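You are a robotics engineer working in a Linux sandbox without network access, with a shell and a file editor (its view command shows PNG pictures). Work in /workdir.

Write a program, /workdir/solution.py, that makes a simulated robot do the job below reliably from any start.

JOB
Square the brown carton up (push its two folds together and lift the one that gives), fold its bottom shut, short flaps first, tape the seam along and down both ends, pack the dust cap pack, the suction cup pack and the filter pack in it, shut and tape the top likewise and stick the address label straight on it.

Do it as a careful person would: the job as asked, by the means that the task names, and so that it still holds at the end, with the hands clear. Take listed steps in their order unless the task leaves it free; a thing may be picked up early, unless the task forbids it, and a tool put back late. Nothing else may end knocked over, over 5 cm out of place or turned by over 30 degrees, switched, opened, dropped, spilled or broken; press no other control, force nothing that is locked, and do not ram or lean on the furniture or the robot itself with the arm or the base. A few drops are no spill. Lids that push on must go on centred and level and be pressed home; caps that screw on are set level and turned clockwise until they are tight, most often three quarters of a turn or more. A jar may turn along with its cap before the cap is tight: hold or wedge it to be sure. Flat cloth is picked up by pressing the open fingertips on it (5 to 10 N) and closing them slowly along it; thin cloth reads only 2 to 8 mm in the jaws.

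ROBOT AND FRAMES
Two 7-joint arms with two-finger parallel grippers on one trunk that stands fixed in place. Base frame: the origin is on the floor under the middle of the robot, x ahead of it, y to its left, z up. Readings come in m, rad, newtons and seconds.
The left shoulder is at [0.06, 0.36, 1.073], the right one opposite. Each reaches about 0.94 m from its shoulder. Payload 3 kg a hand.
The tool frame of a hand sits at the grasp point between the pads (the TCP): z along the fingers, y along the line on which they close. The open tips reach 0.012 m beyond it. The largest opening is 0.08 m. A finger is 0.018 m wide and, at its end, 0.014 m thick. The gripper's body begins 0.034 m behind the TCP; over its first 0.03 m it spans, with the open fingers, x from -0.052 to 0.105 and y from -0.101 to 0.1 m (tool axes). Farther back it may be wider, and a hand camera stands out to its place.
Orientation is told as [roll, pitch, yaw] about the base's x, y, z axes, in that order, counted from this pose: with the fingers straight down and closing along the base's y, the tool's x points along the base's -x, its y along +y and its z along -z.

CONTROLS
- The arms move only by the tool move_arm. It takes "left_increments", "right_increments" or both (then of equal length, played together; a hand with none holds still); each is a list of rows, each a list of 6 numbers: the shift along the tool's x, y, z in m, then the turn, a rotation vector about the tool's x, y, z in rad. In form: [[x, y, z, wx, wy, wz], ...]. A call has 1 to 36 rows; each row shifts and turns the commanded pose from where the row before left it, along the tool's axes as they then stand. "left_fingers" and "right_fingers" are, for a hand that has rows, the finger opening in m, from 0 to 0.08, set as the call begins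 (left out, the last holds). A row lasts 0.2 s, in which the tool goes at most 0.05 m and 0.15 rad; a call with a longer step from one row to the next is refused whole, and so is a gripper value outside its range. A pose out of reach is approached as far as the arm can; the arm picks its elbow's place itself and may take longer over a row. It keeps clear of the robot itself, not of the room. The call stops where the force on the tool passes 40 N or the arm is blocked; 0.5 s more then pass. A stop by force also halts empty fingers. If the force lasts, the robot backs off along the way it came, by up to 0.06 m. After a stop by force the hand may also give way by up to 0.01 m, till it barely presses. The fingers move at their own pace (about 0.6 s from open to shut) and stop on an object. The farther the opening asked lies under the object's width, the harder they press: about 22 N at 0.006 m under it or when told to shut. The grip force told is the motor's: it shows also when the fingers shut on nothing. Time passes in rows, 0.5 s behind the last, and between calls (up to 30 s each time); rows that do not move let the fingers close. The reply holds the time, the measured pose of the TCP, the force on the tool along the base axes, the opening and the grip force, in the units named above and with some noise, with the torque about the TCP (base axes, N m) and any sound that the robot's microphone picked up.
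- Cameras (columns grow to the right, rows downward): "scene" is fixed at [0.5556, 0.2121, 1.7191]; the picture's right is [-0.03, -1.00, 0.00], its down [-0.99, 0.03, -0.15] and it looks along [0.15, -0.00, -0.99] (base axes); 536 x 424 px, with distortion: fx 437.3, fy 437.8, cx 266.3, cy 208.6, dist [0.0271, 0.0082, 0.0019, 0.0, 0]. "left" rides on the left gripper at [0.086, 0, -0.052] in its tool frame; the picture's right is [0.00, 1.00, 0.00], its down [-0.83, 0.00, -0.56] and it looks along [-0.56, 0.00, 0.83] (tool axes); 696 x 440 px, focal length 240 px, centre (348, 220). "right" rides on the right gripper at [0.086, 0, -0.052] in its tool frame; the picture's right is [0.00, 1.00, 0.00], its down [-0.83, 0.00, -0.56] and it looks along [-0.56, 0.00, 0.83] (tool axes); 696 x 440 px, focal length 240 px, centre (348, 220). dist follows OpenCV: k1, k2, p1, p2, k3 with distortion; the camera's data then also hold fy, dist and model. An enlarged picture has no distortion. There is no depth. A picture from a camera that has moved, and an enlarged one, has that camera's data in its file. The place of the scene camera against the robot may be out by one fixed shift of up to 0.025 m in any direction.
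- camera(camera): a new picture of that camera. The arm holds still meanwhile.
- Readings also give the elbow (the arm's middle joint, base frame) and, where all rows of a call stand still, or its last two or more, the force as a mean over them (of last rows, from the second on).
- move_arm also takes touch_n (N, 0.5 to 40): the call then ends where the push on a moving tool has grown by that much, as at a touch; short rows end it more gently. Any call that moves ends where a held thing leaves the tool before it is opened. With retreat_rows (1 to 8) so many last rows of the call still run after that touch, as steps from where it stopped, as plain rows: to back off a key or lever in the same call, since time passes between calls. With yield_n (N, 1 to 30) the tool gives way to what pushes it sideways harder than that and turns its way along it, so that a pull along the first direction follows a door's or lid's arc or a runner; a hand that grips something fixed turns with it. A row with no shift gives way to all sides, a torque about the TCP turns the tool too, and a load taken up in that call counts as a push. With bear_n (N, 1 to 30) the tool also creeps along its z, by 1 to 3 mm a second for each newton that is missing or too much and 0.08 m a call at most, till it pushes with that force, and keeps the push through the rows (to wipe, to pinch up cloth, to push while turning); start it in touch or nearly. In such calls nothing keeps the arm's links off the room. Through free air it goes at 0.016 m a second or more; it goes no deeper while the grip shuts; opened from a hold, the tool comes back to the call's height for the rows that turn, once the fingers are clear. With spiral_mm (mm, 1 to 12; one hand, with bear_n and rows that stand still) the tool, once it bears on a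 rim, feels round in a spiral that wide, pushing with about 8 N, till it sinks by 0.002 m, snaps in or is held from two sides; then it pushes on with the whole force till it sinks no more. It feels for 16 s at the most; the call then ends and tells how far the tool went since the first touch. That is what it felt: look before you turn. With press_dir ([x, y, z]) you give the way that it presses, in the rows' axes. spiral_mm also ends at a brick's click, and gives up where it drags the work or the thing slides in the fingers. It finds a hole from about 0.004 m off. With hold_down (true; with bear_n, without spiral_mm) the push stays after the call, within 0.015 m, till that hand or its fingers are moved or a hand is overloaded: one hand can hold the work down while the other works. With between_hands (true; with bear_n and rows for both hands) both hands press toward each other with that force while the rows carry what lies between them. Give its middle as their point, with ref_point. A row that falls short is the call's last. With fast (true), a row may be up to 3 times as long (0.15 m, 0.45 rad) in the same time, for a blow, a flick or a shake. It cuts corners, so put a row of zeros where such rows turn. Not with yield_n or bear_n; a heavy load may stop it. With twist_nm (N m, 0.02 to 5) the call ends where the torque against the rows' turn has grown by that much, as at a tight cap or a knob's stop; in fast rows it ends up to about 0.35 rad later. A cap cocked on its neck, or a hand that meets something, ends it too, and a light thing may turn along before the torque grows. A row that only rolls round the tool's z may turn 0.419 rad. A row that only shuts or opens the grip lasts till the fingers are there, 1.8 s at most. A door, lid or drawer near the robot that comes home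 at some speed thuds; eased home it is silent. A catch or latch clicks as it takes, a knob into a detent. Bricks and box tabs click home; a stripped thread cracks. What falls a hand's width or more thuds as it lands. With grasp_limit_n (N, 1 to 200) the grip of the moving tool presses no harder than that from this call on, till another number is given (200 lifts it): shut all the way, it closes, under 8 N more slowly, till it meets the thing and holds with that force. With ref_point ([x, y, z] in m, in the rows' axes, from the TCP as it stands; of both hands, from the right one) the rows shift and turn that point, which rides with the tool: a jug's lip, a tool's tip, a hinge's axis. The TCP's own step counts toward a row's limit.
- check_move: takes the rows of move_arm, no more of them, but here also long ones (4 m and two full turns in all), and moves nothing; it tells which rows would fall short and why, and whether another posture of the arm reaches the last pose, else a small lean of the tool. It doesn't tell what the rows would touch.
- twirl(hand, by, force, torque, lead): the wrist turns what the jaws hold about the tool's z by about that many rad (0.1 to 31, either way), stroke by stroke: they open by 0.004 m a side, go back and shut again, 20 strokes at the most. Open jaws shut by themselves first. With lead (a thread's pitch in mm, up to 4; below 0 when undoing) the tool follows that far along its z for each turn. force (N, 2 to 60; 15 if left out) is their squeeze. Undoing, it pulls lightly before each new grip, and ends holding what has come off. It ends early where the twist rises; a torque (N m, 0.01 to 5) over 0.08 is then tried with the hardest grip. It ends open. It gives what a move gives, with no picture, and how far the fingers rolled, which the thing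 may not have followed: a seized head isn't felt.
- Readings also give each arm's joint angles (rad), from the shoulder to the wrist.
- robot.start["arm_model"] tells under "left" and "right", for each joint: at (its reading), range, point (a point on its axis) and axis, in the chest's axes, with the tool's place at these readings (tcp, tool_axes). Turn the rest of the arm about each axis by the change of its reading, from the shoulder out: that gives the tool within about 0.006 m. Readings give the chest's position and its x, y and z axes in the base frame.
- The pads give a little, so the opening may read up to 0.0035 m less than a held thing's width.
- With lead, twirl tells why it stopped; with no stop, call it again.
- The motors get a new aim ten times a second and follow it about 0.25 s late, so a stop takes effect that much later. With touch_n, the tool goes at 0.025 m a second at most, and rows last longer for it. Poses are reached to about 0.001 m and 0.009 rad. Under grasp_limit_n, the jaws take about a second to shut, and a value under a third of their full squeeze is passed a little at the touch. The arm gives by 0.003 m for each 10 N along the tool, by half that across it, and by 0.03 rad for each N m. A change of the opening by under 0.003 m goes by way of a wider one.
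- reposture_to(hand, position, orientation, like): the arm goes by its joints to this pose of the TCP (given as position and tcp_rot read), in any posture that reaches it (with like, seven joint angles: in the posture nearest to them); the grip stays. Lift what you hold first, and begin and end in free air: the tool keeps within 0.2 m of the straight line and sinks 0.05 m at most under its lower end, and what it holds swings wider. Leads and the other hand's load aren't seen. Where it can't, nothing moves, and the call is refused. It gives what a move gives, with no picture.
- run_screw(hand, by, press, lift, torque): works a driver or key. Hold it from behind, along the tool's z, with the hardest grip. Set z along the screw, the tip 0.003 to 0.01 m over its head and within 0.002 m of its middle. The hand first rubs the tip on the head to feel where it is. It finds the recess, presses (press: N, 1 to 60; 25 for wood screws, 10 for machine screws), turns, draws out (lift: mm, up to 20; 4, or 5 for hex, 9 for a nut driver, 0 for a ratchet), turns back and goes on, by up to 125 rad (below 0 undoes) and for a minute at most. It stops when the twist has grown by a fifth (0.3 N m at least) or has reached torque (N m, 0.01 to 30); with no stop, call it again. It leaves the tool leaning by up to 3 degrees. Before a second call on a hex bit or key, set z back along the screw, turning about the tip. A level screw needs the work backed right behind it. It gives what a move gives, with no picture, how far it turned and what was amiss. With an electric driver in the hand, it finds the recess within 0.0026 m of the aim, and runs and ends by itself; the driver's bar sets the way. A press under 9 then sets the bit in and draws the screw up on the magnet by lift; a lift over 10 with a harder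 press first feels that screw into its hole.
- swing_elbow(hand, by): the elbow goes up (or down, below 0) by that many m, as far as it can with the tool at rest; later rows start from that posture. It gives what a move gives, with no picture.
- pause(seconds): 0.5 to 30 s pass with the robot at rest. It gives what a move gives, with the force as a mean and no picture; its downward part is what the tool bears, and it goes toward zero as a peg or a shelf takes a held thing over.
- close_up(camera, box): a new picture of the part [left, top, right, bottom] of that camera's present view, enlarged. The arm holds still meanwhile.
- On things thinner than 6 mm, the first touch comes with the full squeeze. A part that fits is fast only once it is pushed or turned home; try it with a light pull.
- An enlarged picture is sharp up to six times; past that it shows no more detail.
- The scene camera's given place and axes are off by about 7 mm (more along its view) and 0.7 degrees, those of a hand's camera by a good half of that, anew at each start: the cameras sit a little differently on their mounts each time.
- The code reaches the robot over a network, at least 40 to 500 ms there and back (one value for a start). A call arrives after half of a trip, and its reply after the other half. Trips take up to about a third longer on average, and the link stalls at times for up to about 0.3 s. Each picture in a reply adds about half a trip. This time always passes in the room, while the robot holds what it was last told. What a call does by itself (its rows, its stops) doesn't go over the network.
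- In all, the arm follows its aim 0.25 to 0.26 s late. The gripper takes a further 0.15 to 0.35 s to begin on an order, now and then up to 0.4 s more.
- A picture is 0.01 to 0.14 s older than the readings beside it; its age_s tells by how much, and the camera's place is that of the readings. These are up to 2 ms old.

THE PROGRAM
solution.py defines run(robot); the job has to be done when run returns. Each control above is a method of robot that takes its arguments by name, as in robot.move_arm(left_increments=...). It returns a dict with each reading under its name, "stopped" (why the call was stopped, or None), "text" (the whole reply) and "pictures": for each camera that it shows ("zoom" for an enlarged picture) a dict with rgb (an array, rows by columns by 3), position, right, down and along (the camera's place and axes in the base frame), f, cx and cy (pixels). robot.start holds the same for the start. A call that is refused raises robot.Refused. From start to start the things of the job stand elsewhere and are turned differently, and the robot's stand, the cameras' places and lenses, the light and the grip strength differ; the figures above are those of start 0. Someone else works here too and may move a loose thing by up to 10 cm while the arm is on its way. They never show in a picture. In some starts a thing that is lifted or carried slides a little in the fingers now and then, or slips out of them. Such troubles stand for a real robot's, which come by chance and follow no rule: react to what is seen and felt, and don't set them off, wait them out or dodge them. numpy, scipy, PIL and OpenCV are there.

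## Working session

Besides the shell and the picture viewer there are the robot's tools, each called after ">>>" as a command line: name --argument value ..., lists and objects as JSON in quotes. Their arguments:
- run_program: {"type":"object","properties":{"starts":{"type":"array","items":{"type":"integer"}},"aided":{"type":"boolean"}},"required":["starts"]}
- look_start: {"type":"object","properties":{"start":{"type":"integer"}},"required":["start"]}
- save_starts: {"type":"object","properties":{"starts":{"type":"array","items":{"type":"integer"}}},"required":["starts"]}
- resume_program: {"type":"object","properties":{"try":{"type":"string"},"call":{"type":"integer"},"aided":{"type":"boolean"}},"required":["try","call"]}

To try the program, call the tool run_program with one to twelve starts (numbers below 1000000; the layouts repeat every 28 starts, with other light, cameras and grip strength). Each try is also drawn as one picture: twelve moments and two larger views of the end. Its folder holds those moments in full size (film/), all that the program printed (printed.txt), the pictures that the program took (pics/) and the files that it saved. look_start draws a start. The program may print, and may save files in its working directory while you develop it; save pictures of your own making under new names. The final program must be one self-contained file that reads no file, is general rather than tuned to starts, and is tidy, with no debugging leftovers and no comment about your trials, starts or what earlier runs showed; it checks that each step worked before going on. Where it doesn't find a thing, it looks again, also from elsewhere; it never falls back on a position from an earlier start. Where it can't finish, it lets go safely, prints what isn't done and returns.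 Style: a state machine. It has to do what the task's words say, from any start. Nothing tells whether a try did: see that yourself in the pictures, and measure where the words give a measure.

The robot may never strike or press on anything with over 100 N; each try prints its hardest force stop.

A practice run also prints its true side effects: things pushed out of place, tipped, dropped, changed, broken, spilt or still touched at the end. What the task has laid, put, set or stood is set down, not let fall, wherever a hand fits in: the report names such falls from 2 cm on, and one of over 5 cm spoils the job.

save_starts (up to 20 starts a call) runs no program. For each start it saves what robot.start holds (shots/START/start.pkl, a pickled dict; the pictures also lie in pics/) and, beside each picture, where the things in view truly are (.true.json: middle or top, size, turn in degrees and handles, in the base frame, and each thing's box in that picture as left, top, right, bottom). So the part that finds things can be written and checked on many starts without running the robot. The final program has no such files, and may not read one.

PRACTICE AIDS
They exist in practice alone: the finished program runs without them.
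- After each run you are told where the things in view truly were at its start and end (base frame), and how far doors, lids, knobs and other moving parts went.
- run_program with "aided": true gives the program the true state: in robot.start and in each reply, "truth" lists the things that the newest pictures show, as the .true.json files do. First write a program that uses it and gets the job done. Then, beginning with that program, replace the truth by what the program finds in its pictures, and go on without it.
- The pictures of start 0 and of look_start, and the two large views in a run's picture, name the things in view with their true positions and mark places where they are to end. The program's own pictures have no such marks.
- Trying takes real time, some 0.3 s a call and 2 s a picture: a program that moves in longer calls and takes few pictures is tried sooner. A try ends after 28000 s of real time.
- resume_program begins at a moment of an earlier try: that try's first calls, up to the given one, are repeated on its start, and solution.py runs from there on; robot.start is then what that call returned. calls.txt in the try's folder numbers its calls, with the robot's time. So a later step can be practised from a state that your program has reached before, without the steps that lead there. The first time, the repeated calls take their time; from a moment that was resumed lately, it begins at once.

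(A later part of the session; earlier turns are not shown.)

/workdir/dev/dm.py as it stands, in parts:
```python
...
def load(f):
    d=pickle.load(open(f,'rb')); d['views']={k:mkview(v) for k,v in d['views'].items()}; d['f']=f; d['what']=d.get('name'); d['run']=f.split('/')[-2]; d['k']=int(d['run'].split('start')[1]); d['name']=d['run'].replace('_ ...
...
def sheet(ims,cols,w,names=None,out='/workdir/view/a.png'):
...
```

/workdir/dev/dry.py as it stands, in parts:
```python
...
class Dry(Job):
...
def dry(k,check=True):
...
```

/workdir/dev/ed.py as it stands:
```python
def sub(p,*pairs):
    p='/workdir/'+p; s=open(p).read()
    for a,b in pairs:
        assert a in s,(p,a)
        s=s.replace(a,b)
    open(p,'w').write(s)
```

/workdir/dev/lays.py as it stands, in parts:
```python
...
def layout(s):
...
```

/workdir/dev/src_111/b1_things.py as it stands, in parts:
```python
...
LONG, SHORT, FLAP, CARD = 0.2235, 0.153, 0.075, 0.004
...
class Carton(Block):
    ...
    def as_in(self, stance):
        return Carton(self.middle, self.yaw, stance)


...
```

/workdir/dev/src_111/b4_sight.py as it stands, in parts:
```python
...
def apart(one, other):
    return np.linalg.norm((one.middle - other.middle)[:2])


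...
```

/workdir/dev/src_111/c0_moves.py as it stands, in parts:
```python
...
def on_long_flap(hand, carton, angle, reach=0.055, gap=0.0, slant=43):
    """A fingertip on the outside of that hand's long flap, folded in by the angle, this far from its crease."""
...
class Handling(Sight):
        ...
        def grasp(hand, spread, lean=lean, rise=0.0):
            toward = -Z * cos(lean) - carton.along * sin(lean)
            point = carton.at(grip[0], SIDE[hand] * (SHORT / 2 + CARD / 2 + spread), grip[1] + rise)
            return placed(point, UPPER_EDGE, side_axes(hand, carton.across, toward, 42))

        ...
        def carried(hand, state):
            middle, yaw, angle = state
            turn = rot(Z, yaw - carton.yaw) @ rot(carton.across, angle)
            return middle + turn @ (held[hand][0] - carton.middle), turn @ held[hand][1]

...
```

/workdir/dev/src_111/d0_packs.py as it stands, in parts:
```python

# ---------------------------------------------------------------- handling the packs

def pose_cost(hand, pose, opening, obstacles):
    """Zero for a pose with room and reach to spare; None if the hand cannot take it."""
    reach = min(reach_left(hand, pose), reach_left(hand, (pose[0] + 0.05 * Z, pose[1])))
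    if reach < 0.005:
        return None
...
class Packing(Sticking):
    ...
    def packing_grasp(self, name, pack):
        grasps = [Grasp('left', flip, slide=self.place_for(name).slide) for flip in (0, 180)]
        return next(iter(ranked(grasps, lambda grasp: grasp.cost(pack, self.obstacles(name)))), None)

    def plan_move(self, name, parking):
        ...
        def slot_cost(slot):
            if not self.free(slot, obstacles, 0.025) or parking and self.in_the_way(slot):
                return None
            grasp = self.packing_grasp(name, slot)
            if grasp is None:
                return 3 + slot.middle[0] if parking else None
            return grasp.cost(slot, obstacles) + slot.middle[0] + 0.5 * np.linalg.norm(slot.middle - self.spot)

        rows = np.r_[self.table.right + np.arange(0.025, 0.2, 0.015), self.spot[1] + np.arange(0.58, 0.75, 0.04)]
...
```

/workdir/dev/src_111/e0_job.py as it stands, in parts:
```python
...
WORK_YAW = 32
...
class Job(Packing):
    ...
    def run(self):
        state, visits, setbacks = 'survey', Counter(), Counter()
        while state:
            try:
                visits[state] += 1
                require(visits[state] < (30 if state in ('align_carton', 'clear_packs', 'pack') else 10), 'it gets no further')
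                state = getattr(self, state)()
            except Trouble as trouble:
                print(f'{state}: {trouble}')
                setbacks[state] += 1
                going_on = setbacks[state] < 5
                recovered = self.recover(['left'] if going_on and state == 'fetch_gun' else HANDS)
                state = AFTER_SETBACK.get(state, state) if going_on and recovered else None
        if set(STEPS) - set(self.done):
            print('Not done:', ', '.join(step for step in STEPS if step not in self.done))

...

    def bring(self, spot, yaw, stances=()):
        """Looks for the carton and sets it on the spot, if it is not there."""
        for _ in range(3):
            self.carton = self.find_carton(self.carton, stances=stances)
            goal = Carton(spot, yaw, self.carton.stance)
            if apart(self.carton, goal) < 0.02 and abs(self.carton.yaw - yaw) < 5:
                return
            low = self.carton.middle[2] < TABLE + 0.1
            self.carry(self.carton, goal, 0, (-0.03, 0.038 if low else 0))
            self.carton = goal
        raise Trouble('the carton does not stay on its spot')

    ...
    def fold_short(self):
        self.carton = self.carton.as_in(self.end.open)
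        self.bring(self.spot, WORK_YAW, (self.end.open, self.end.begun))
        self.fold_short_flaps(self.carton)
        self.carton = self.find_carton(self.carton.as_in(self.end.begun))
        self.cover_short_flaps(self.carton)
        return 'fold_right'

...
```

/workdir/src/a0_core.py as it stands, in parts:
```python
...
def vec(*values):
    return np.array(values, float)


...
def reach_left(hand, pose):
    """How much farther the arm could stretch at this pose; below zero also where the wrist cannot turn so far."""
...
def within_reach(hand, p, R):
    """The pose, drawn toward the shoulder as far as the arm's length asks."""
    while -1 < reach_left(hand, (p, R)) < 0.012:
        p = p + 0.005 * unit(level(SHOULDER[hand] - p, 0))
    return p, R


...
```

View /workdir/view/a.png

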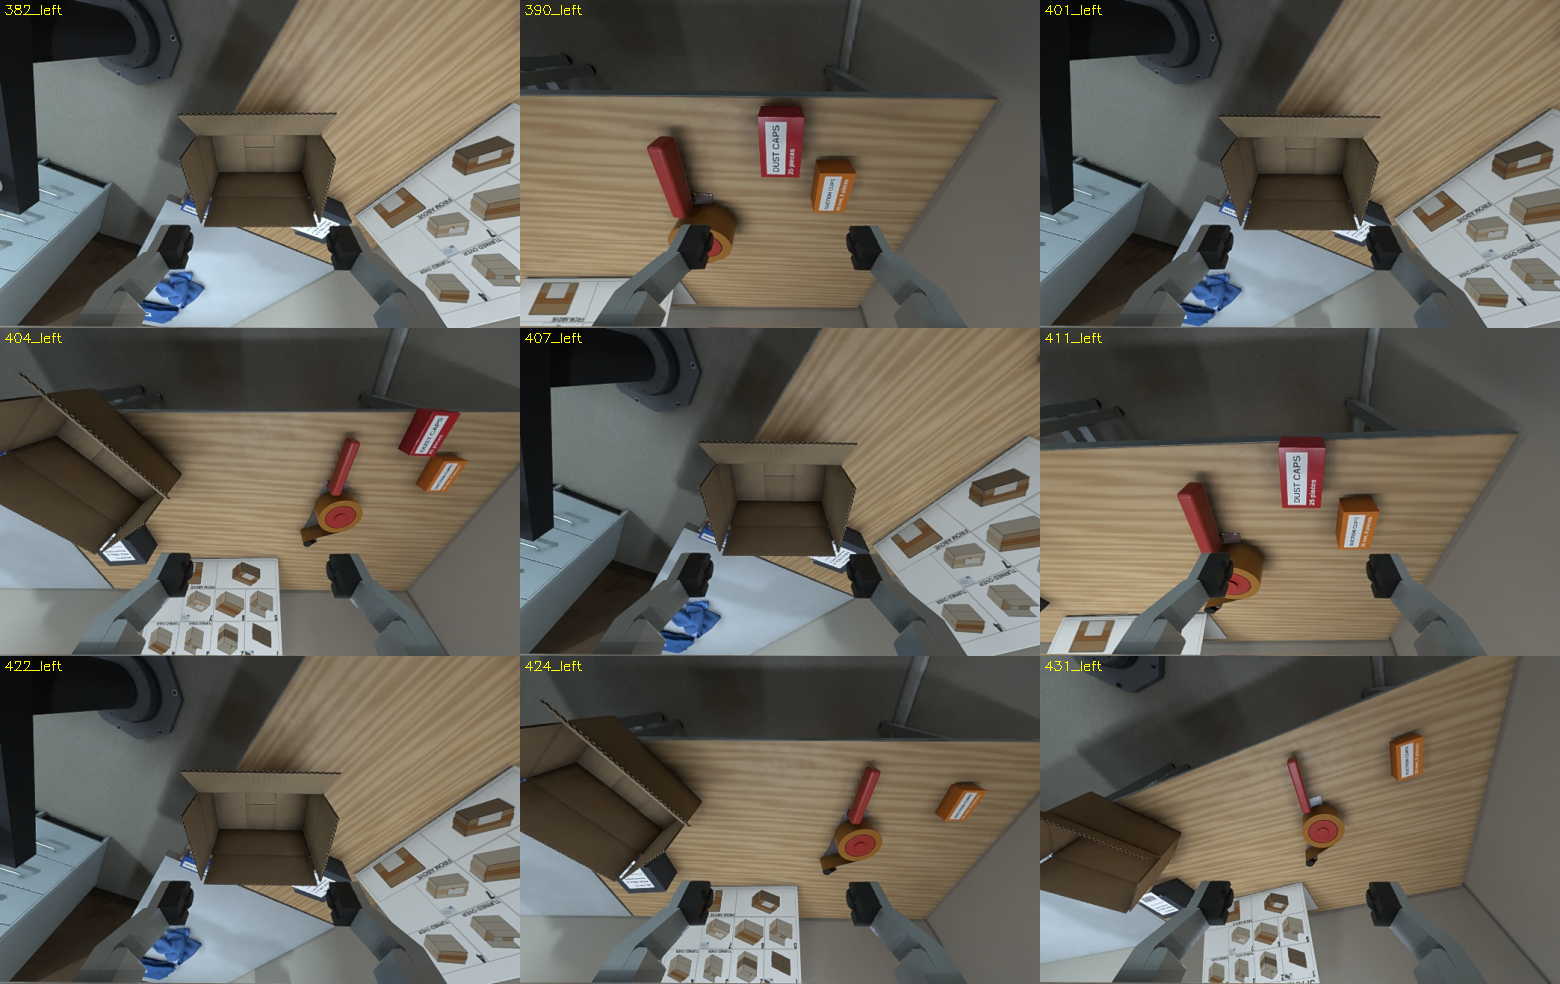

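```bash
cd /workdir; sed -n 1,215p src/c1_tools.py; cat dev/dry.py
```

```text
# ---------------------------------------------------------------- handling the tape gun and the label

TAIL, LABEL_SIDE = 0.046, -0.028
TIPPED_ASIDE = 0.08
GUN_OUTLINE = [(-0.19, -0.044), (-0.19, -0.01), (0.117, -0.012), (0.117, 0.012),
               *[(-0.0715 + 0.056 * cos(a), 0.028 + 0.056 * sin(a)) for a in range(0, 360, 45)]]
GUN_IN_HAND = np.array([GUN_HOLD.point(vec(x, y, z)) for x, y in GUN_OUTLINE for z in (-0.025, 0.033)])


def drawn_near(gun):
    """The gun, shifted as far as it takes for the left hand to reach its grasp."""
    return Gun(gun.middle + within_reach('left', *gun_grasp(gun))[0] - gun_grasp(gun)[0], gun.yaw)


def hemmed_in(gun, carton):
    """Whether the carton is in the way of a hand on the gun's handle."""
    poses = [(gun.handle(along), down(wrap(gun.yaw, -25, 180))) for along in (-0.06, -0.135)]
    return min(carton.hull.distance(hand_points(pose, 0.06)) for pose in poses) < 0.015


def sliding_grasps(gun):
    """The ways to hold the gun while it slides: the place along its handle, and the hand's lean."""
    return [(along, lean) for lean in (0, 10, -10) for along in ((-0.128,) if gun.lie in ON_EDGE else (-0.065, -0.107, -0.135))]


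def beyond_reach(gun):
    return all(reach_left('left', (gun.handle(along), down(wrap(gun.yaw, -25, 180)) @ rot(Y, lean))) < 0.002
               for along, lean in sliding_grasps(gun))


def rolling(pose, gun, across, angle, rise=0.0):
    """The hand's way when it rolls the gun about a line on the table, this far across from its middle."""
    (p, R), pivot = pose, level(gun.at(0, across), TABLE)
    turns = [(rot(gun.along, a), rise * a / angle) for a in sweep(0, angle, 5)]
    return [(pivot + turn @ (p - pivot) + up * Z, turn @ R) for turn, up in turns]


def rocking(gun, table):
    """The places through which a gun on its reel rolls until its handle's end is just above the table.

    It starts from its nose, or from where its handle rests on the table's edge."""
    back = (gun.at(REEL[0])[0] - table.near) / max(gun.along[0], 0.01)
    resting = math.degrees(math.atan2(REEL_RADIUS, back) + math.asin(0.0175 / math.hypot(REEL_RADIUS, back)))
    first = gun.lie.pitch if gun.lie.pitch < 0 else max(ON_REEL.pitch, resting)
    return [Gun(gun.at(0.0012 * (first - pitch)), gun.yaw, on_reel(pitch)) for pitch in (first, *sweep(first, ON_REEL.pitch - 4, 10))]


def turning(first, last):
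    """The left hand's axes at some moments of a turn between the lying gun and the upright one."""
    ends = np.array([tilt_and_yaw('left', R) for R in (first, last)])
    ends[:, 3] = wrap(ends[:, 3], math.radians(60), 2 * math.pi)
    return [from_tilt_and_yaw(w) for w in np.linspace(*ends, 6)[1:]]


def low_over(place, R):
    """The left hand with these axes, holding the gun just above the place: from there it cannot fall far."""
    gun = GUN_IN_HAND @ R.T
    lowest = np.vstack([gun, hand_points((0 * Z, R), HANDLE_WIDTH)])[:, 2].min()
    return within_reach('left', level(place.middle - gun.mean(axis=0), TABLE + 0.04 - lowest), R)


def beside(carton, height):
    """The left hand with the upright gun beside the carton: its roller is this high, and it leans away from the table's edge."""
    return GUN_HOLD.placed(level(carton.at(0.23, 0.24), height), ROLLER, rot(carton.across, 14) @ axes(-carton.across, Z))


class Sticking(Handling):

    def find_gun(self, guess, lies=()):
        """The gun, lying like the guess or in whichever of these ways fits best."""
        def look(gun):
            above = within_reach('left', *gun_grasp(gun, 0.225 if lies else 0.15))
            self.travel({'left': (level(above[0], max(above[0][2], 1.0)), above[1])}, fingers=0.08)
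            self.take_posture('left', above, POSTURE['left'])
            return [self.view('left')]

        return self.track('tape gun', guess, look, lambda views, near, spans: gun_in(views, near, spans, lies), 0.36, ['left'])

    def search_gun(self):
        """Looks for a gun that has fallen, and so may lie any way round, on edge or upturned."""
        middle = Gun((self.table.near + 0.19, self.table.left - 0.42), 0)
        seen = self.overview(OVERVIEWS[0], ['left']) + self.overview(OVERVIEWS[2], ['left'])
        found = self.search('tape gun', lambda views: gun_in(views, middle, (0.2, 0.3, 180), LIES), 0.28, ['left'], seen)
        return self.find_gun(found, LIES)

    def holds_gun(self):
        return 0.012 < self.gap('left') < 0.036

    def gun_hold(self):
        """How the gun lies in the left hand now."""
        hold = handle_in(self.view('left'), self.pose('left'))
        require(hold and self.holds_gun(), 'the tape gun is not in the hand')
        return hold

    def grip_gun(self, pose, opening=0.042, shut_to=0.0):
        self.go('left', within_reach('left', pose[0] + 0.045 * Z, pose[1]), fingers=opening)
        require(not self.go('left', pose, step=0.005, touch_n=8, slack=0.01), 'something is in the way of the fingers')
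        self.grip('left', shut_to, 8)
        require(self.holds_gun(), 'the fingers have missed the handle')

    def grip_gun_from_above(self, pose, shut_to=0.0):
        self.travel({'left': (level(pose[0], max(pose[0][2] + 0.05, TABLE + 0.2)), pose[1])})
        self.grip_gun(pose, 0.06, shut_to)

    def leave_gun(self, expected):
        """Lets go of the gun; returns how it lies then."""
        self.grip('left', 0.06, 4)
        p, R = self.pose('left')
        self.go('left', within_reach('left', p - 0.07 * R[:, 2], R), step=0.015, slack=0.03)
        return self.find_gun(expected, LIES)

    def draw_gun(self, gun, way, side):
        """Draws the gun this way, out of a place where it cannot be gripped. The fingertips lie on its reel; the hand leans to the side."""
        reel = level(gun.middle, TABLE) + gun.axes @ lying((*REEL, ON_PLATE.height), gun.lie)
        p, R = within_reach('left', *placed(reel + 0.03 * Z, TIP, side_axes('left', side, -Z, 62)))
        self.travel({'left': (p + 0.155 * Z + 0.1 * side, R)}, fingers=0.012)
        self.go('left', (p + 0.055 * Z, R), step=0.01, touch_n=8)
        self.shift('left', -0.07 * Z, step=0.003, touch_n=2)
        self.shift('left', 0 * Z, hold=4, bear_n=9, press=-Z)
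        self.shift('left', 0.11 * way, step=0.005, bear_n=9, press=-Z, slack=0.02)
        self.shift('left', 0.05 * Z, step=0.01, slack=0.02)
        return self.find_gun(Gun(gun.middle + 0.09 * way, gun.yaw), LIES)

    def slide_gun(self, gun, goal):
        """Slides the gun over the table by its handle and turns it as far as one stroke does.

        If it stands on edge, it is brought beside the goal and tipped on to its plate there."""
        side, turn = round(sin(gun.lie.roll)), np.clip(wrap(goal.yaw - gun.yaw), -90, 90)
        *way, gun = rocking(gun, self.table) if side < 0 else [gun]
        shift = goal.at(0, -side * TIPPED_ASIDE / 2) - gun.middle
        way += [Gun(gun.middle + share * shift, gun.yaw + share * turn, gun.lie) for share in np.linspace(0, 1, 7)]
        first, last = wrap(gun.yaw, -25 - turn / 2, 180), way[-1]
        grasps = max(([(place.handle(along), down(first + place.yaw - gun.yaw) @ rot(Y, lean)) for place in way]
                      for along, lean in sliding_grasps(gun)),
                     key=lambda poses: min(0.01, *(reach_left('left', pose) for pose in poses)))
        self.grip_gun_from_above(grasps[0])
        self.go('left', *[within_reach('left', *pose) for pose in grasps[1:-1]], grasps[-1], step=0.01, turn=0.05, slack=0.02)
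        if side and abs(turn) < 90:
            self.go('left', *rolling(self.pose('left'), last, side * ON_PLATE.height, -side * 40, 0.008), step=0.01, slack=0.02)
            last = Gun(last.at(0, side * TIPPED_ASIDE), last.yaw)
        return self.leave_gun(last)

    def turn_gun_over(self, gun):
        """Raises the gun by the end of its handle, and lays it down again half a turn round.

        The grip is light, so that the gun swivels between the pads until it hangs."""
        length, yaw = NOSE + 0.133, wrap(gun.yaw, 65, 180)

        def pose(angle, spin, up=0.0):
            point = gun.handle(NOSE - length * cos(angle), (length + up) * sin(angle))
            return within_reach('left', point, rot(gun.across, -0.28 * angle) @ down(yaw - spin))

        self.grip_gun_from_above(pose(0, 0), HANDLE_WIDTH - 0.0035)
        self.go('left', *[pose(angle, 0) for angle in sweep(0, 90, 10)], step=0.015, slack=0.03)
        self.go('left', *[pose(90, spin) for spin in (60, 120, 180)], turn=0.1, hold=3, slack=0.03)
        self.shift('left', -0.05 * Z, step=0.002, touch_n=3)
        up = self.pose('left')[0][2] - pose(90, 180)[0][2] + 0.002
        self.go('left', *[pose(angle, 180, up) for angle in sweep(95, 5, 5)], step=0.012, slack=0.03)
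        self.shift('left', -0.04 * Z, step=0.002, touch_n=6)
        return self.leave_gun(Gun(gun.at(0, -2 * (gun.middle - gun.handle(0)) @ gun.across), gun.yaw))

    def raise_gun(self, gun, carton):
        """Brings the gun upright beside the carton. It is never lifted level: so its weight would twist it in the fingers."""
        p, R = gun_grasp(gun)
        rolled = rolling((p, R), gun, -0.062, 35)
        self.go('left', *rolled, (rolled[-1][0] + 0.03 * Z, None), step=0.01)
        ready = beside(carton, carton.middle[2] + 0.08)
        turns = [rot(heading(gun.yaw + axis), 38) @ R for axis in (0, -50, -100, -140)]
        self.go('left', *[low_over(gun, turn) for turn in turns + turning(turns[-1], ready[1])], ready, turn=0.1, slack=0.03)
        self.raise_elbow('left')

    def put_gun_down(self, place):
        """Lays the gun down as near to the place as the arm reaches; returns where that is."""
        place, (p, R) = drawn_near(place), self.pose('left')
        way = [low_over(place, turn) for turn in turning(R, gun_grasp(place)[1])]
        self.go('left', (level(way[0][0], p[2]), way[0][1]), *way, turn=0.1, slack=0.03)
        require(self.holds_gun(), 'the tape gun is not in the hand')
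        hold = handle_in(self.view('left'), self.pose('left')) or GUN_HOLD
        self.go('left', within_reach('left', *gun_grasp(place, 0.025, hold)), slack=0.015)
        self.shift('left', -0.04 * Z, step=0.002, touch_n=6)
        self.grip('left', 0.042, 4)
        self.go('left', within_reach('left', *gun_grasp(place, 0.15, hold)), step=0.02, slack=0.03)
        return place

    def lay_tape(self, carton, hold):
        """Runs the gun up the near wall, along the seam and down the far wall, and cuts the tape there.

        `hold` tells how the gun lies in the left hand. The right hand starts on the seam. The push and the
        gun's lean are kept such that the gun is levered as little as can be in the fingers."""
        ahead, top, roller = carton.along, LONG_CREASE + CARD / 2, hold.point(ROLLER)
        on_walls = np.clip(0.21 * self.reply['left_grip_force'], 4.8, 6)

        def gun(along, up, lean, across=0.0):
            return hold.placed(carton.at(along, across, top + up), ROLLER, rot(carton.across, lean) @ axes(-carton.across, Z))

        def where():
            offset = self.point('left', roller) - carton.at(up=top)
            return offset @ ahead, offset[2]

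        def roll(along, up, lean, normal, rows=0, most=7.5, **options):
            """Rolls on while pressing on a face; `normal` is 0 for the top and -90 or 90 for the walls."""
            toward = -Z * cos(normal) - ahead * sin(normal)
            push = min(most, np.interp(normal, [-90, -45, 0, 45, 90], [on_walls, 6, 7.5, 5.5, on_walls - 0.8]))
            if np.linalg.norm(self.force('left')) < 2:  # A wrist that feels next to nothing counts the push from here on.
                push += (self.force('left') - weight) @ toward
            elif self.gap('left') > snug + 0.0007:  # The gun prises the fingers apart: its weight now counts as part of the push.
                push -= weight @ toward
            self.go('left', gun(along, up, lean), step=0.004, turn=0.04, hold=rows, press=toward, bear_n=max(1.0, float(push)),
                    slack=0.015, **options)

        def round_edge(first, leans, done):
            """Rolls round an edge in short steps, each along the face on which the roller is felt to bear; returns the last lean."""
            normal, farthest, lean = first, first, leans[0]
from dv import *
import dv
from lays import layout
import warnings; warnings.simplefilter('ignore')
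class DryRobot:
    class Refused(Exception): pass
    def __init__(s):
        s.near={}
        s.P={'left':[vec(.45,.45,1.05),down(0)],'right':[vec(.5,-.2,1.05),down(0)]}; s.g={'left':.08,'right':.08}; s.log=[]; s.tag=''; s.start=s.reply(); s.n=0
    def reply(s):
        r=dict(stopped=None,text='',time_s=0,arm_model={h:dict(range=[[-3,2.077]]*7) for h in HANDS})
        for h,(p,R) in s.P.items():
            r.update({h+'_position':list(p),h+'_tcp_rot':list(Rotation.from_matrix(R@FINGERS_DOWN).as_euler('xyz')),h+'_wrist_force':[0,3.,4.],h+'_finger_gap':s.g[h],h+'_wrist_torque':[0,0,0],h+'_grip_force':22,h+'_joint angles':[0]*7})
        return r
    def reposture_to(s,hand,position,orientation,like):
        s.P[hand]=[vec(*position),Rotation.from_euler('xyz',orientation).as_matrix()@FINGERS_DOWN]; return s.reply()
    def move_arm(s,**k):
        s.n+=1; tr={h:[] for h in HANDS}
        for h in HANDS:
            s.g[h]=k.get(h+'_fingers',s.g[h])
            if s.g[h]==0: s.g[h]=0.021 if s.tag in('tape','fetch_gun','return_gun','tidy_gun') else 0.05
            for row in k.get(h+'_increments',[]):
                assert np.linalg.norm(row[:3])<=.05 and np.linalg.norm(row[3:])<=.15,(s.tag,row)
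                p,R=s.P[h]; s.P[h]=[p+R@row[:3],R@Rotation.from_rotvec(row[3:]).as_matrix()]; s.log.append((s.tag,h,*s.P[h],s.g[h])); tr[h].append(s.P[h])
        if s.near is not None:
            n=max(map(len,tr.values()))
            for i in range(n):
                a,b=[hand_points(tr[h][i] if tr[h] else s.P[h],s.g[h]) for h in HANDS]; d=np.linalg.norm(a[:,None]-b,axis=2).min()
                if d<s.near.get(s.tag,(9,))[0]: s.near[s.tag]=(round(d,3),s.n)
        return s.reply()
    def pause(s,**k): return s.reply()
    swing_elbow=pause
class Dry(Job):
    def drag(s,w):
        d=min(b.gap_to(f) for f in w for b in s.obstacles()[:-1])
        if d<.005: print('drag clear',round(d,3))
        super().drag(w)
    def view(s,*a): return View(np.zeros((4,4,3),np.uint8),Z,np.eye(3),1,np.zeros(2))
    def calibrate(s,h): pass
    def find_table(s,v): s.table=Table(s.L['edge'],s.L['right'],1.)
    def search(s,what,*a,**k):
        L=s.L; return {'flat carton':L['flat'],'label':Block(*L['label'],LABEL),'tape gun':Gun(L['gun'].middle,L['gun'].yaw) if L['gun'] else Gun((.81,.71),-11),**L['packs']}[what]
    def track(s,what,guess,look,*a): look(guess); return guess
    def spot_pack(s,n,*a): return s.packs[n],1
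    def gun_hold(s): return GUN_HOLD
    def force(s,h):
        if s.robot.tag=='tape' and h=='left':
            C=s.carton; o=(s.point('left',GUN_HOLD.point(ROLLER))-C.middle)@C.axes; d=vec(o[0]-np.clip(o[0],-.114,.114),0,max(0,o[2]-.046)); n=np.linalg.norm(d)
            return C.axes@d/max(n,1e-6)*6 if n<.024 else 0*Z
        return super().force(h)
    def packs_in_carton(s,n): super().packs_in_carton(n); return True
    def label_straight(s,*a): return True
dv.tape_shows=lambda *a: True
dv.hold_in=lambda *a: (Hold(),1)
dv.handle_in=lambda *a: GUN_HOLD
dv.label_in=lambda v,g,*s: (g,1)
def dry(k,check=True):
    r=DryRobot(); j=Dry(r); j.L=layout(k); state='survey'; out={}
    try:
        while state:
            assert r.n<1200
            r.tag=state; n0=len(r.log); st=state; state=getattr(j,state)()
            if not check: continue
            obs=j.obstacles()[:-2]
            for tag,h,p,R,g in r.log[n0:]:
                o=out.setdefault((tag,h),[9,9]); o[0]=min(o[0],reach_left(h,(p,R)))
                if 'pack' not in tag and 'label' not in tag and 'align' not in tag: o[1]=min([o[1]]+[b.distance(hand_points((p,R),g)) for b in obs])
    except Trouble as e: print('TROUBLE',state,e)
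    print(k,'calls',r.n,*['%s/%s reach %.3f'%(t,h[0],v[0]) for (t,h),v in out.items() if -1<v[0]<0.0],*['%s/%s clear %.3f'%(t,h[0],v[1]) for (t,h),v in out.items() if v[1]<0.015],sep='; ')
    print({k:v for k,v in r.near.items() if v[0]<.04}); return r,j
if __name__=='__main__':
    for k in map(int,sys.argv[1:]): t=time.time(); dry(k)
```

```bash
cd /workdir; cat > /tmp/s.py <<'E'
import sys; sys.path.insert(0,'/workdir/dev')
from dm import *
N=[]
for f in sorted(glob.glob('/workdir/runs/111_start207/pics/*_left.json')):
    j=json.load(open(f)); n=f.split('/')[-1][:-5]
    if j['along'][2]>-0.6: print(n,np.round(j['position'],3),np.round(j.get('along'),2)); N.append(n)
sheet([cv2.imread(f'/workdir/runs/111_start207/pics/{n}.png')[:,:,::-1] for n in N],3,480,N)
E
python3 /tmp/s.py
```

```text
208_left [0.674 0.607 1.197] [ 0.41 -0.84 -0.36]
303_left [0.68  0.606 1.195] [ 0.4  -0.84 -0.37]
570_left [0.669 0.612 1.124] [ 0.42 -0.83 -0.36]
598_left [0.669 0.608 1.123] [ 0.42 -0.83 -0.37]
626_left [0.668 0.612 1.122] [ 0.42 -0.83 -0.37]
653_left [0.67  0.61  1.123] [ 0.42 -0.83 -0.36]
681_left [0.667 0.611 1.123] [ 0.42 -0.83 -0.37]
771_left [0.665 0.611 1.126] [ 0.43 -0.83 -0.37]
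```

View /workdir/view/a.png

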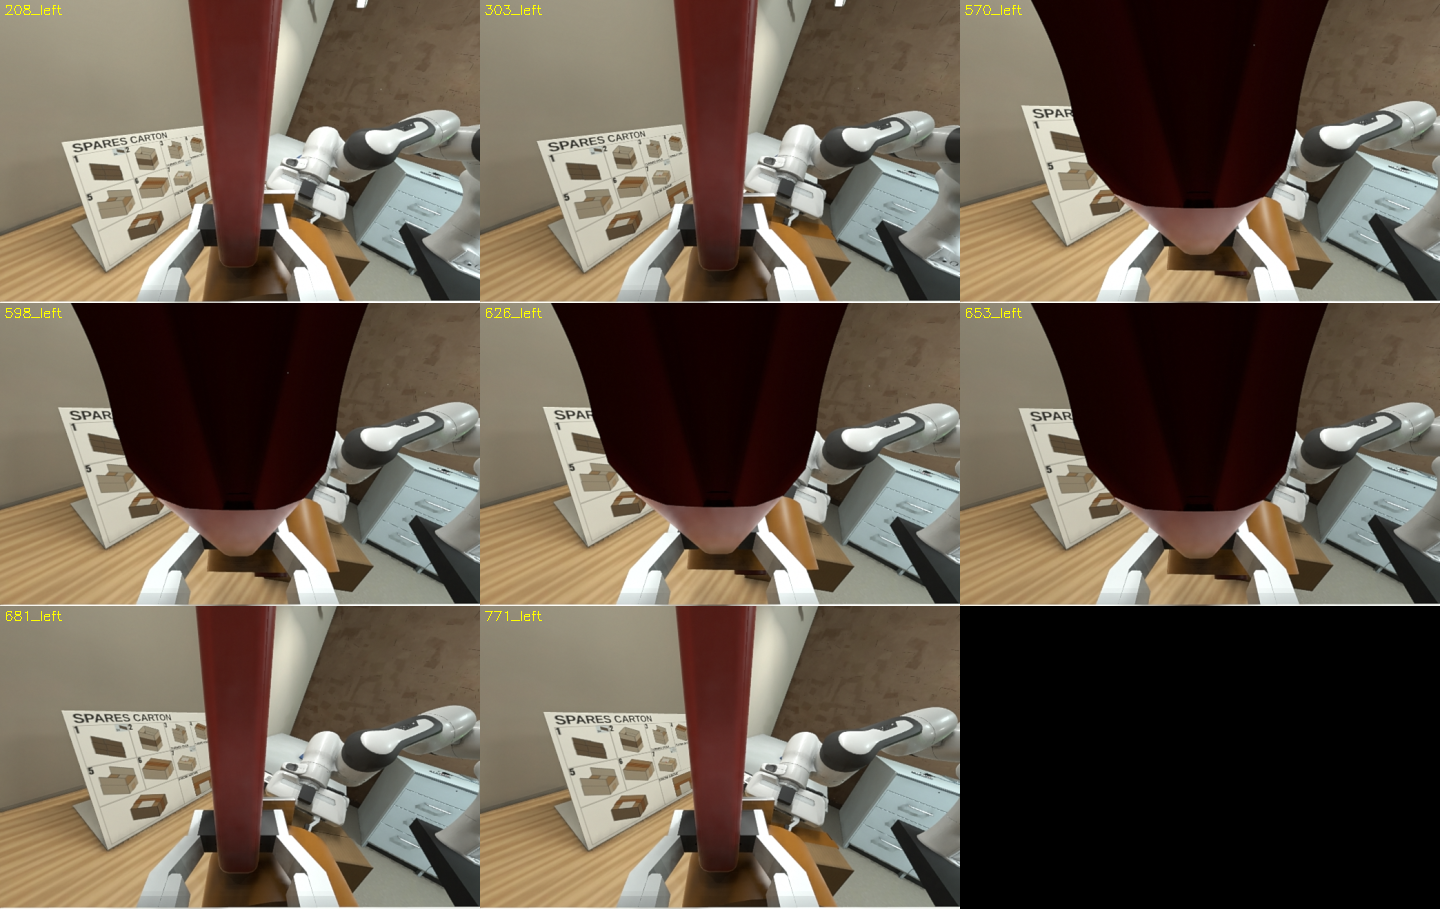

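```bash
cd /workdir; cat > /tmp/s.py <<'E'
import sys; sys.path.insert(0,'/workdir/dev')
from dm import *
N=[]
for f in sorted(glob.glob('/workdir/runs/111_start207/pics/*_left.json')):
    j=json.load(open(f)); n=f.split('/')[-1][:-5]; k=int(n[:3])
    if (190<k<208 or 545<k<681) and j['along'][2]<-0.6 and j['position'][1]>0.45: print(n,np.round(j['position'],3),np.round(j.get('along'),2)); N.append(n)
sheet([cv2.imread(f'/workdir/runs/111_start207/pics/{n}.png')[:,:,::-1] for n in N],4,400,N)
E
python3 /tmp/s.py; grep -n "" runs/111_start207/calls.txt | awk -F: '{print $2}' | grep -B12 -A2 swing_elbow | tr '\n' ';' | cut -c1-3000
```

```text
198_left [0.619 0.624 0.993] [ 0.37 -0.07 -0.93]
560_left [0.62  0.624 0.992] [ 0.37 -0.06 -0.93]
575_left [0.597 0.635 0.883] [ 0.37 -0.07 -0.93]
588_left [0.619 0.625 0.992] [ 0.37 -0.07 -0.93]
603_left [0.597 0.634 0.883] [ 0.38 -0.08 -0.92]
616_left [0.619 0.624 0.993] [ 0.37 -0.07 -0.93]
631_left [0.598 0.635 0.882] [ 0.37 -0.08 -0.93]
644_left [0.619 0.625 0.992] [ 0.37 -0.07 -0.93]
659_left [0.599 0.632 0.883] [ 0.38 -0.07 -0.92]
672_left [0.619 0.624 0.992] [ 0.37 -0.06 -0.93]
159 353.9 s move_arm;160 356.3 s move_arm;161 356.4 s camera;162 359.8 s move_arm;163 361.2 s reposture_to;164 361.3 s camera;165 362.7 s move_arm;166 365.1 s move_arm;167 367.7 s move_arm;168 370.3 s move_arm;169 378.1 s move_arm;170 383.6 s move_arm;171 385.3 s swing_elbow;172 386.5 s swing_elbow;173 386.6 s camera;174 392.1 s move_arm;--;246 564.3 s move_arm;247 566.7 s move_arm;248 566.8 s camera;249 570.2 s move_arm;250 571.6 s reposture_to;251 571.7 s camera;252 573.1 s move_arm;253 575.7 s move_arm;254 578.5 s move_arm;255 581.0 s move_arm;256 588.8 s move_arm;257 594.4 s move_arm;258 596.2 s swing_elbow;259 597.5 s swing_elbow;260 597.6 s camera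;261 603.1 s move_arm;--;500 1167.2 s move_arm;501 1170.3 s move_arm;502 1170.4 s camera;503 1174.1 s move_arm;504 1175.2 s reposture_to;505 1175.3 s camera;506 1176.7 s move_arm;507 1179.3 s move_arm;508 1181.7 s move_arm;509 1184.3 s move_arm;510 1192.1 s move_arm;511 1197.5 s move_arm;512 1199.3 s swing_elbow;513 1200.5 s swing_elbow;514 1200.6 s camera;515 1202.3 s pause;--;527 1231.5 s move_arm;528 1235.0 s move_arm;529 1235.1 s camera;530 1238.7 s move_arm;531 1240.6 s reposture_to;532 1240.7 s camera;533 1242.2 s move_arm;534 1244.6 s move_arm;535 1247.2 s move_arm;536 1249.9 s move_arm;537 1257.7 s move_arm;538 1263.1 s move_arm;539 1265.0 s swing_elbow;540 1265.8 s swing_elbow;541 1265.9 s camera;542 1267.6 s pause;--;554 1295.9 s move_arm;555 1298.8 s move_arm;556 1298.9 s camera;557 1302.5 s move_arm;558 1303.9 s reposture_to;559 1304.0 s camera;560 1305.6 s move_arm;561 1308.0 s move_arm;562 1310.6 s move_arm;563 1313.2 s move_arm;564 1321.1 s move_arm;565 1326.7 s move_arm;566 1328.5 s swing_elbow;567 1329.8 s swing_elbow;568 1329.9 s camera;569 1331.6 s pause;--;581 1360.5 s move_arm;582 1363.7 s move_arm;583 1363.8 s camera;584 1367.4 s move_arm;585 1369.3 s reposture_to;586 1369.3 s camera;587 1370.9 s move_arm;588 1373.3 s move_arm;589 1375.7 s move_arm;590 1378.3 s move_arm;591 1386.1 s move_arm;592 1391.5 s move_arm;593 1393.3 s swing_elbow;594 1394.5 s swing_elbow;595 1394.6 s camera;596 1396.2 s pause;--;608 1425.3 s move_arm;609 1428.3 s move_arm;610 1428.3 s camera;611 1431.9 s move_arm;612 1433.8 s reposture_to;613 1433.9 s camera;614 1435.4 s move_arm;615 1437.9 s move_arm;616 1440.5 s move_arm;617 1443.1 s move_arm;618 1450.9 s move_arm;619 1456.2 s move_arm;620 1458.1 s swing_elbow;621 1459.3 s swing_elbow;622 1459.4 s camera;623 1464.8 s move_arm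;--;695 1637.6 s move_arm;696 1640.6 s move_arm;697 1640.7 s camera;698 1644.3 s move_arm;699 1645.7 s reposture_to;700 1645.7 s camera;701 1647.3 s move_arm;702 1649.9 s move_arm;703 1652.4 s move_arm;704 1655.0 s move_arm;705 1662.8 s move_arm;706 1668.4 s move_arm;707 1670.2 s swing_elbow;708 1671.4 s swing_elbow;709 1671.5 s camera;710 1677.0 s move_arm;
```

View /workdir/view/a.png

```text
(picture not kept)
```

```bash
cd /workdir; grep -n "PICTURE" src/*.py; cat > /tmp/cnt.py <<'E'
import sys; sys.path.insert(0,'/workdir/dev')
from dry import *
import io, contextlib
sd=Dry.set_down
def set_down(s,p):
    s.mv.append('%s%s(%.2f,%.2f)'%(s.carried[0][0],s.carried[1].hand[0].upper(),p.middle[0]-s.table.near,p.middle[1])); sd(s,p)
Dry.set_down=set_down
for k in map(int,sys.argv[1:]):
    Dry.mv=[]; b=io.StringIO()
    try:
        with contextlib.redirect_stdout(b): r,j=dry(k,False)
    except AssertionError: print('ASSERT')
    print(k,*Dry.mv,'TROUBLE' if 'TROUBLE' in b.getvalue() else '',flush=True)
E
head -20 dev/dv.py; cd /tmp; time timeout 100 python3 /tmp/cnt.py 5 8
```

```text
src/b2_edges.py:11:PICTURE = vec(696, 440)
import sys, glob, pickle, time, os, inspect, traceback
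sys.path.insert(0,'/workdir/dev')
for _f in sorted(glob.glob('/workdir/src/[a-y]*.py')): exec(compile(open(_f).read(),_f,'exec'))
np.set_printoptions(precision=3, suppress=True, linewidth=200)
def true_carton(b):
    T=b.truth; g=lambda *ks: next((np.array(T[k]['centre']) for k in ks if k in T),None)
    f,k,l,r=g('brown carton'),g('brown carton back wall'),g('brown carton left wall'),g('brown carton right wall')
    if abs(l[2]-r[2])<.1: return (l+r)/2,wrap(bearing(l-r),0,180)
    return (f+k+l+r)/4,wrap(bearing(f-k)-90,0,180)
def err(b,t,period=360): return np.r_[(b.middle-t.middle)[:2]*1000,wrap(b.yaw-t.yaw,0,period)]
class Stop(Exception): pass
class Stub:
    def true_flat(s):
        t=s.truth['brown carton inside']; e=heading(t['yaw']); return Block(vec(*t['top'])+0.042*np.cross(Z,e)+0.075*e,t['yaw'],FLAT)
    def true_label(s):
        t=s.truth['address label']; return Block(t['centre'],t['yaw']+90,LABEL)
    def true_pack(s,name):
        t=s.truth.get(name,dict(centre=(0,0),yaw=0)); return Block(t['centre'],t['yaw'],PACKS[name])
    def true_gun(s):
        t=s.truth.get('red tape gun',dict(centre=(0,0),yaw=0)); return Gun(t['centre'],t['yaw'],ON_PLATE)
5 dL(0.05,-0.11) sL(0.05,0.89) fR(0.17,-0.12) fR(0.05,-0.10) 
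8 dL(0.05,0.89) sR(0.21,-0.12) fL(0.05,-0.11) sR(0.15,-0.05) 
real	0m10.748s
user	0m10.241s
sys	0m0.221s
```

```bash
cd /tmp; (timeout 400 python3 /tmp/cnt.py $(seq 0 27) > /tmp/old.txt 2>&1 &) ; sleep 6; cd /workdir; cat > /tmp/e.py <<'E'
import sys; sys.path.insert(0,'/workdir/dev')
from ed import sub
sub('src/b2_edges.py',("PICTURE = vec(696, 440)\n",""))
sub('src/d0_packs.py',
("""            grasp = self.packing_grasp(name, slot)
            if grasp is None:
                return 3 + slot.middle[0] if parking else None
            return grasp.cost(slot, obstacles) + slot.middle[0] + 0.5 * np.linalg.norm(slot.middle - self.spot)
""","""            grasp, inside = self.packing_grasp(name, slot), slot.middle[0] - self.table.near
            cost = inside + 3 * max(0, CLEAR_OF_EDGE - inside)
            if grasp is None:
                return cost + 3 if parking else None
            return cost + grasp.cost(slot, obstacles) + 0.5 * np.linalg.norm(slot.middle - self.spot)
"""),
("""# ---------------------------------------------------------------- handling the packs

""","""# ---------------------------------------------------------------- handling the packs

CLEAR_OF_EDGE = 0.11  # Packs are parked this far in from the table's near edge, where the arms' reach allows.


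"""))
sub('src/e0_job.py',
("def bring(self, spot, yaw, stances=()):","def bring(self, spot, yaw, stances=(), within=0.02):"),
("apart(self.carton, goal) < 0.02 and abs(self.carton.yaw - yaw) < 5","apart(self.carton, goal) < within and abs(self.carton.yaw - yaw) < 5"),
("""        self.carton = self.carton.as_in(self.end.open)
        self.bring(self.spot, WORK_YAW, (self.end.open, self.end.begun))
""","""        \"\"\"Folds the short flaps where the right hand reaches the edge of its long flap.\"\"\"
        self.carton, stances = self.carton.as_in(self.end.open), (self.end.open, self.end.begun)
        self.bring(self.spot, WORK_YAW, stances)
        edge = on_long_flap('right', self.carton, 0, FLAP, 0.02, 50)
        if reach_left('right', edge) < 0:
            self.bring(self.carton.middle + within_reach('right', *edge)[0] - edge[0], WORK_YAW, stances, 0.01)
"""),
("else 10), 'it gets no further')","else 14), 'it gets no further')"),
("going_on = setbacks[state] < 5","going_on = setbacks[state] < 8"))
E
python3 /tmp/e.py; sed -n 1,16p src/b2_edges.py; cd /tmp; timeout 400 python3 /tmp/cnt.py $(seq 0 27) > /tmp/new.txt 2>&1; paste -d'\n' old.txt new.txt
```

```text
# ---------------------------------------------------------------- fitting edges to pictures

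# Colours are told on a log scale: lightness, red over green, green over blue.
COLOUR_AXES = np.array([[1 / 3, 1 / 3, 1 / 3], [1.5, -1.5, 0], [0, 1.5, -1.5]], np.float32)
ANY, LIGHTER, DARKER, REDDER, YELLOWER = np.zeros(3), X, -X, Y, Z
WHITER = LIGHTER / 4 - YELLOWER / 2
CAMERA = vec(0.086, 0, -0.052)
CAMERA_AXES = np.column_stack([Y, vec(-0.827, 0, -0.5625), vec(-0.5625, 0, 0.827)])
TABLE_TOP = TABLE * Z, np.eye(3)


def sample(image, pixels):
    """The image's values at these places; zero beyond its border."""
    places = pixels.reshape(-1, 1, 2).astype(np.float32)
0 dL(0.05,-0.18) sL(0.05,0.77) 
0 dR(0.11,-0.18) sL(0.09,0.85) 
1 dL(0.05,0.77) sL(0.05,0.89) 
1 dL(0.11,0.89) sL(0.17,-0.07) 
2 sL(0.05,-0.07) dR(0.05,-0.16) 
2 sL(0.07,-0.09) dL(0.11,0.85) 
3 dL(0.05,-0.18) sL(0.05,0.77) fL(0.05,-0.07) 
3 dL(0.11,0.89) sL(0.05,-0.18) fL(0.11,-0.07) 
4 sL(0.05,0.77) fR(0.05,-0.06) 
4 sL(0.09,0.85) fR(0.11,-0.04) 
5 dL(0.05,-0.11) sL(0.05,0.89) fR(0.17,-0.12) fR(0.05,-0.10) 
5 dL(0.11,-0.11) sL(0.05,0.89) fR(0.23,-0.12) fR(0.11,-0.08) 
6 fL(0.05,-0.07) sL(0.05,-0.16) dR(0.15,-0.03) 
6 fL(0.11,-0.07) sL(0.09,-0.16) dL(0.11,0.89) 
7 dL(0.05,0.77) fR(0.05,-0.06) 
7 dL(0.11,0.89) fR(0.11,-0.04) 
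8 dL(0.05,0.89) sR(0.21,-0.12) fL(0.05,-0.11) sR(0.15,-0.05) 
8 dL(0.05,0.89) sR(0.21,-0.12) fL(0.09,-0.11) sL(0.05,0.89) 
9 dL(0.05,-0.07) sL(0.05,-0.16) fR(0.05,-0.06) 
9 dL(0.09,-0.16) sL(0.09,0.85) fR(0.11,-0.04) 
10 dL(0.05,0.77) sR(0.13,-0.03) 
10 dL(0.11,0.89) sR(0.13,-0.03) 
11 sL(0.05,0.77) dR(0.11,-0.04) 
ASSERT
12 sL(0.05,-0.13) fL(0.05,0.77) dR(0.11,-0.04) 
11 sL(0.17,-0.07) 
13 dL(0.05,-0.18) sL(0.05,0.81) 
12 sL(0.11,-0.15) fL(0.09,0.85) dR(0.11,-0.04) 
14 sL(0.05,0.77) fR(0.05,-0.06) 
13 dL(0.11,0.77) sL(0.05,-0.18) 
15 sL(0.05,0.77) dL(0.05,0.89) fL(0.05,-0.07) 
14 sL(0.09,0.85) fR(0.11,-0.04) 
16 dL(0.05,0.77) sR(0.05,-0.06) 
15 sL(0.09,0.85) dL(0.19,-0.07) fL(0.11,-0.15) 
17 sL(0.05,-0.16) dL(0.05,-0.07) fR(0.05,-0.06) 
16 dL(0.11,0.89) sR(0.17,-0.03) 
18 dL(0.05,-0.07) sL(0.05,-0.16) fR(0.05,-0.06) 
17 sL(0.17,-0.09) dL(0.11,0.89) fR(0.11,-0.04) 
19 dL(0.05,0.77) fL(0.05,0.89) 
18 dL(0.11,-0.07) sL(0.09,-0.16) fR(0.11,-0.04) 
20 dL(0.05,-0.18) fL(0.05,0.81) 
19 dL(0.11,0.89) fL(0.05,0.77) 
21 dL(0.05,-0.07) sL(0.05,0.77) fR(0.05,-0.06) 
20 dL(0.11,0.77) fL(0.07,-0.18) 
22 dL(0.05,-0.07) sR(0.05,-0.06) fR(0.05,-0.06) 
21 dL(0.11,-0.07) sL(0.09,0.85) fR(0.11,-0.04) 
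23 dL(0.05,-0.07) fR(0.05,-0.06) sR(0.05,-0.15) 
22 dL(0.11,-0.16) sR(0.09,-0.06) fR(0.11,-0.04) 
24 dL(0.05,0.77) fR(0.05,-0.06) 
23 dL(0.11,-0.07) fR(0.11,-0.04) sR(0.11,-0.13) 
25 fL(0.05,0.77) sL(0.05,0.89) 
24 dL(0.11,0.89) fR(0.11,-0.04) 
26 dL(0.05,-0.07) sR(0.05,-0.06) fR(0.05,-0.06) 
25 fL(0.17,-0.07) sL(0.09,0.85) 
27 dL(0.05,-0.07) sL(0.05,-0.16) fR(0.05,-0.06) 
26 dL(0.11,-0.07) sR(0.11,-0.04) fR(0.11,-0.04) 

27 dL(0.11,-0.07) sL(0.09,-0.16) fR(0.11,-0.04) 
```

```bash
cd /tmp; cat > /tmp/c11.py <<'E'
import sys; sys.path.insert(0,'/workdir/dev')
from dry import *
try: dry(11,False)
except AssertionError: traceback.print_exc(limit=-7)
print({n:(p.middle,round(p.yaw)) for n,p in layout(11)['packs'].items()},layout(11)['label'])
E
timeout 200 python3 c11.py 2>&1 | cut -c1-250
```

```text
Traceback (most recent call last):
  File "/tmp/c11.py", line 3, in <module>
    try: dry(11,False)
         ~~~^^^^^^^^^^
  File "/workdir/dev/dry.py", line 61, in dry
    assert r.n<1200
           ^^^^^^^^
AssertionError
{'dust cap pack': (array([ 0.787, -0.147,  0.76 ]), -137), 'suction cup pack': (array([0.691, 0.051, 0.758]), -174), 'filter pack': (array([ 0.602, -0.146,  0.756]), 42)} (array([ 0.855, -0.005,  0.815]), 0.0)
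```

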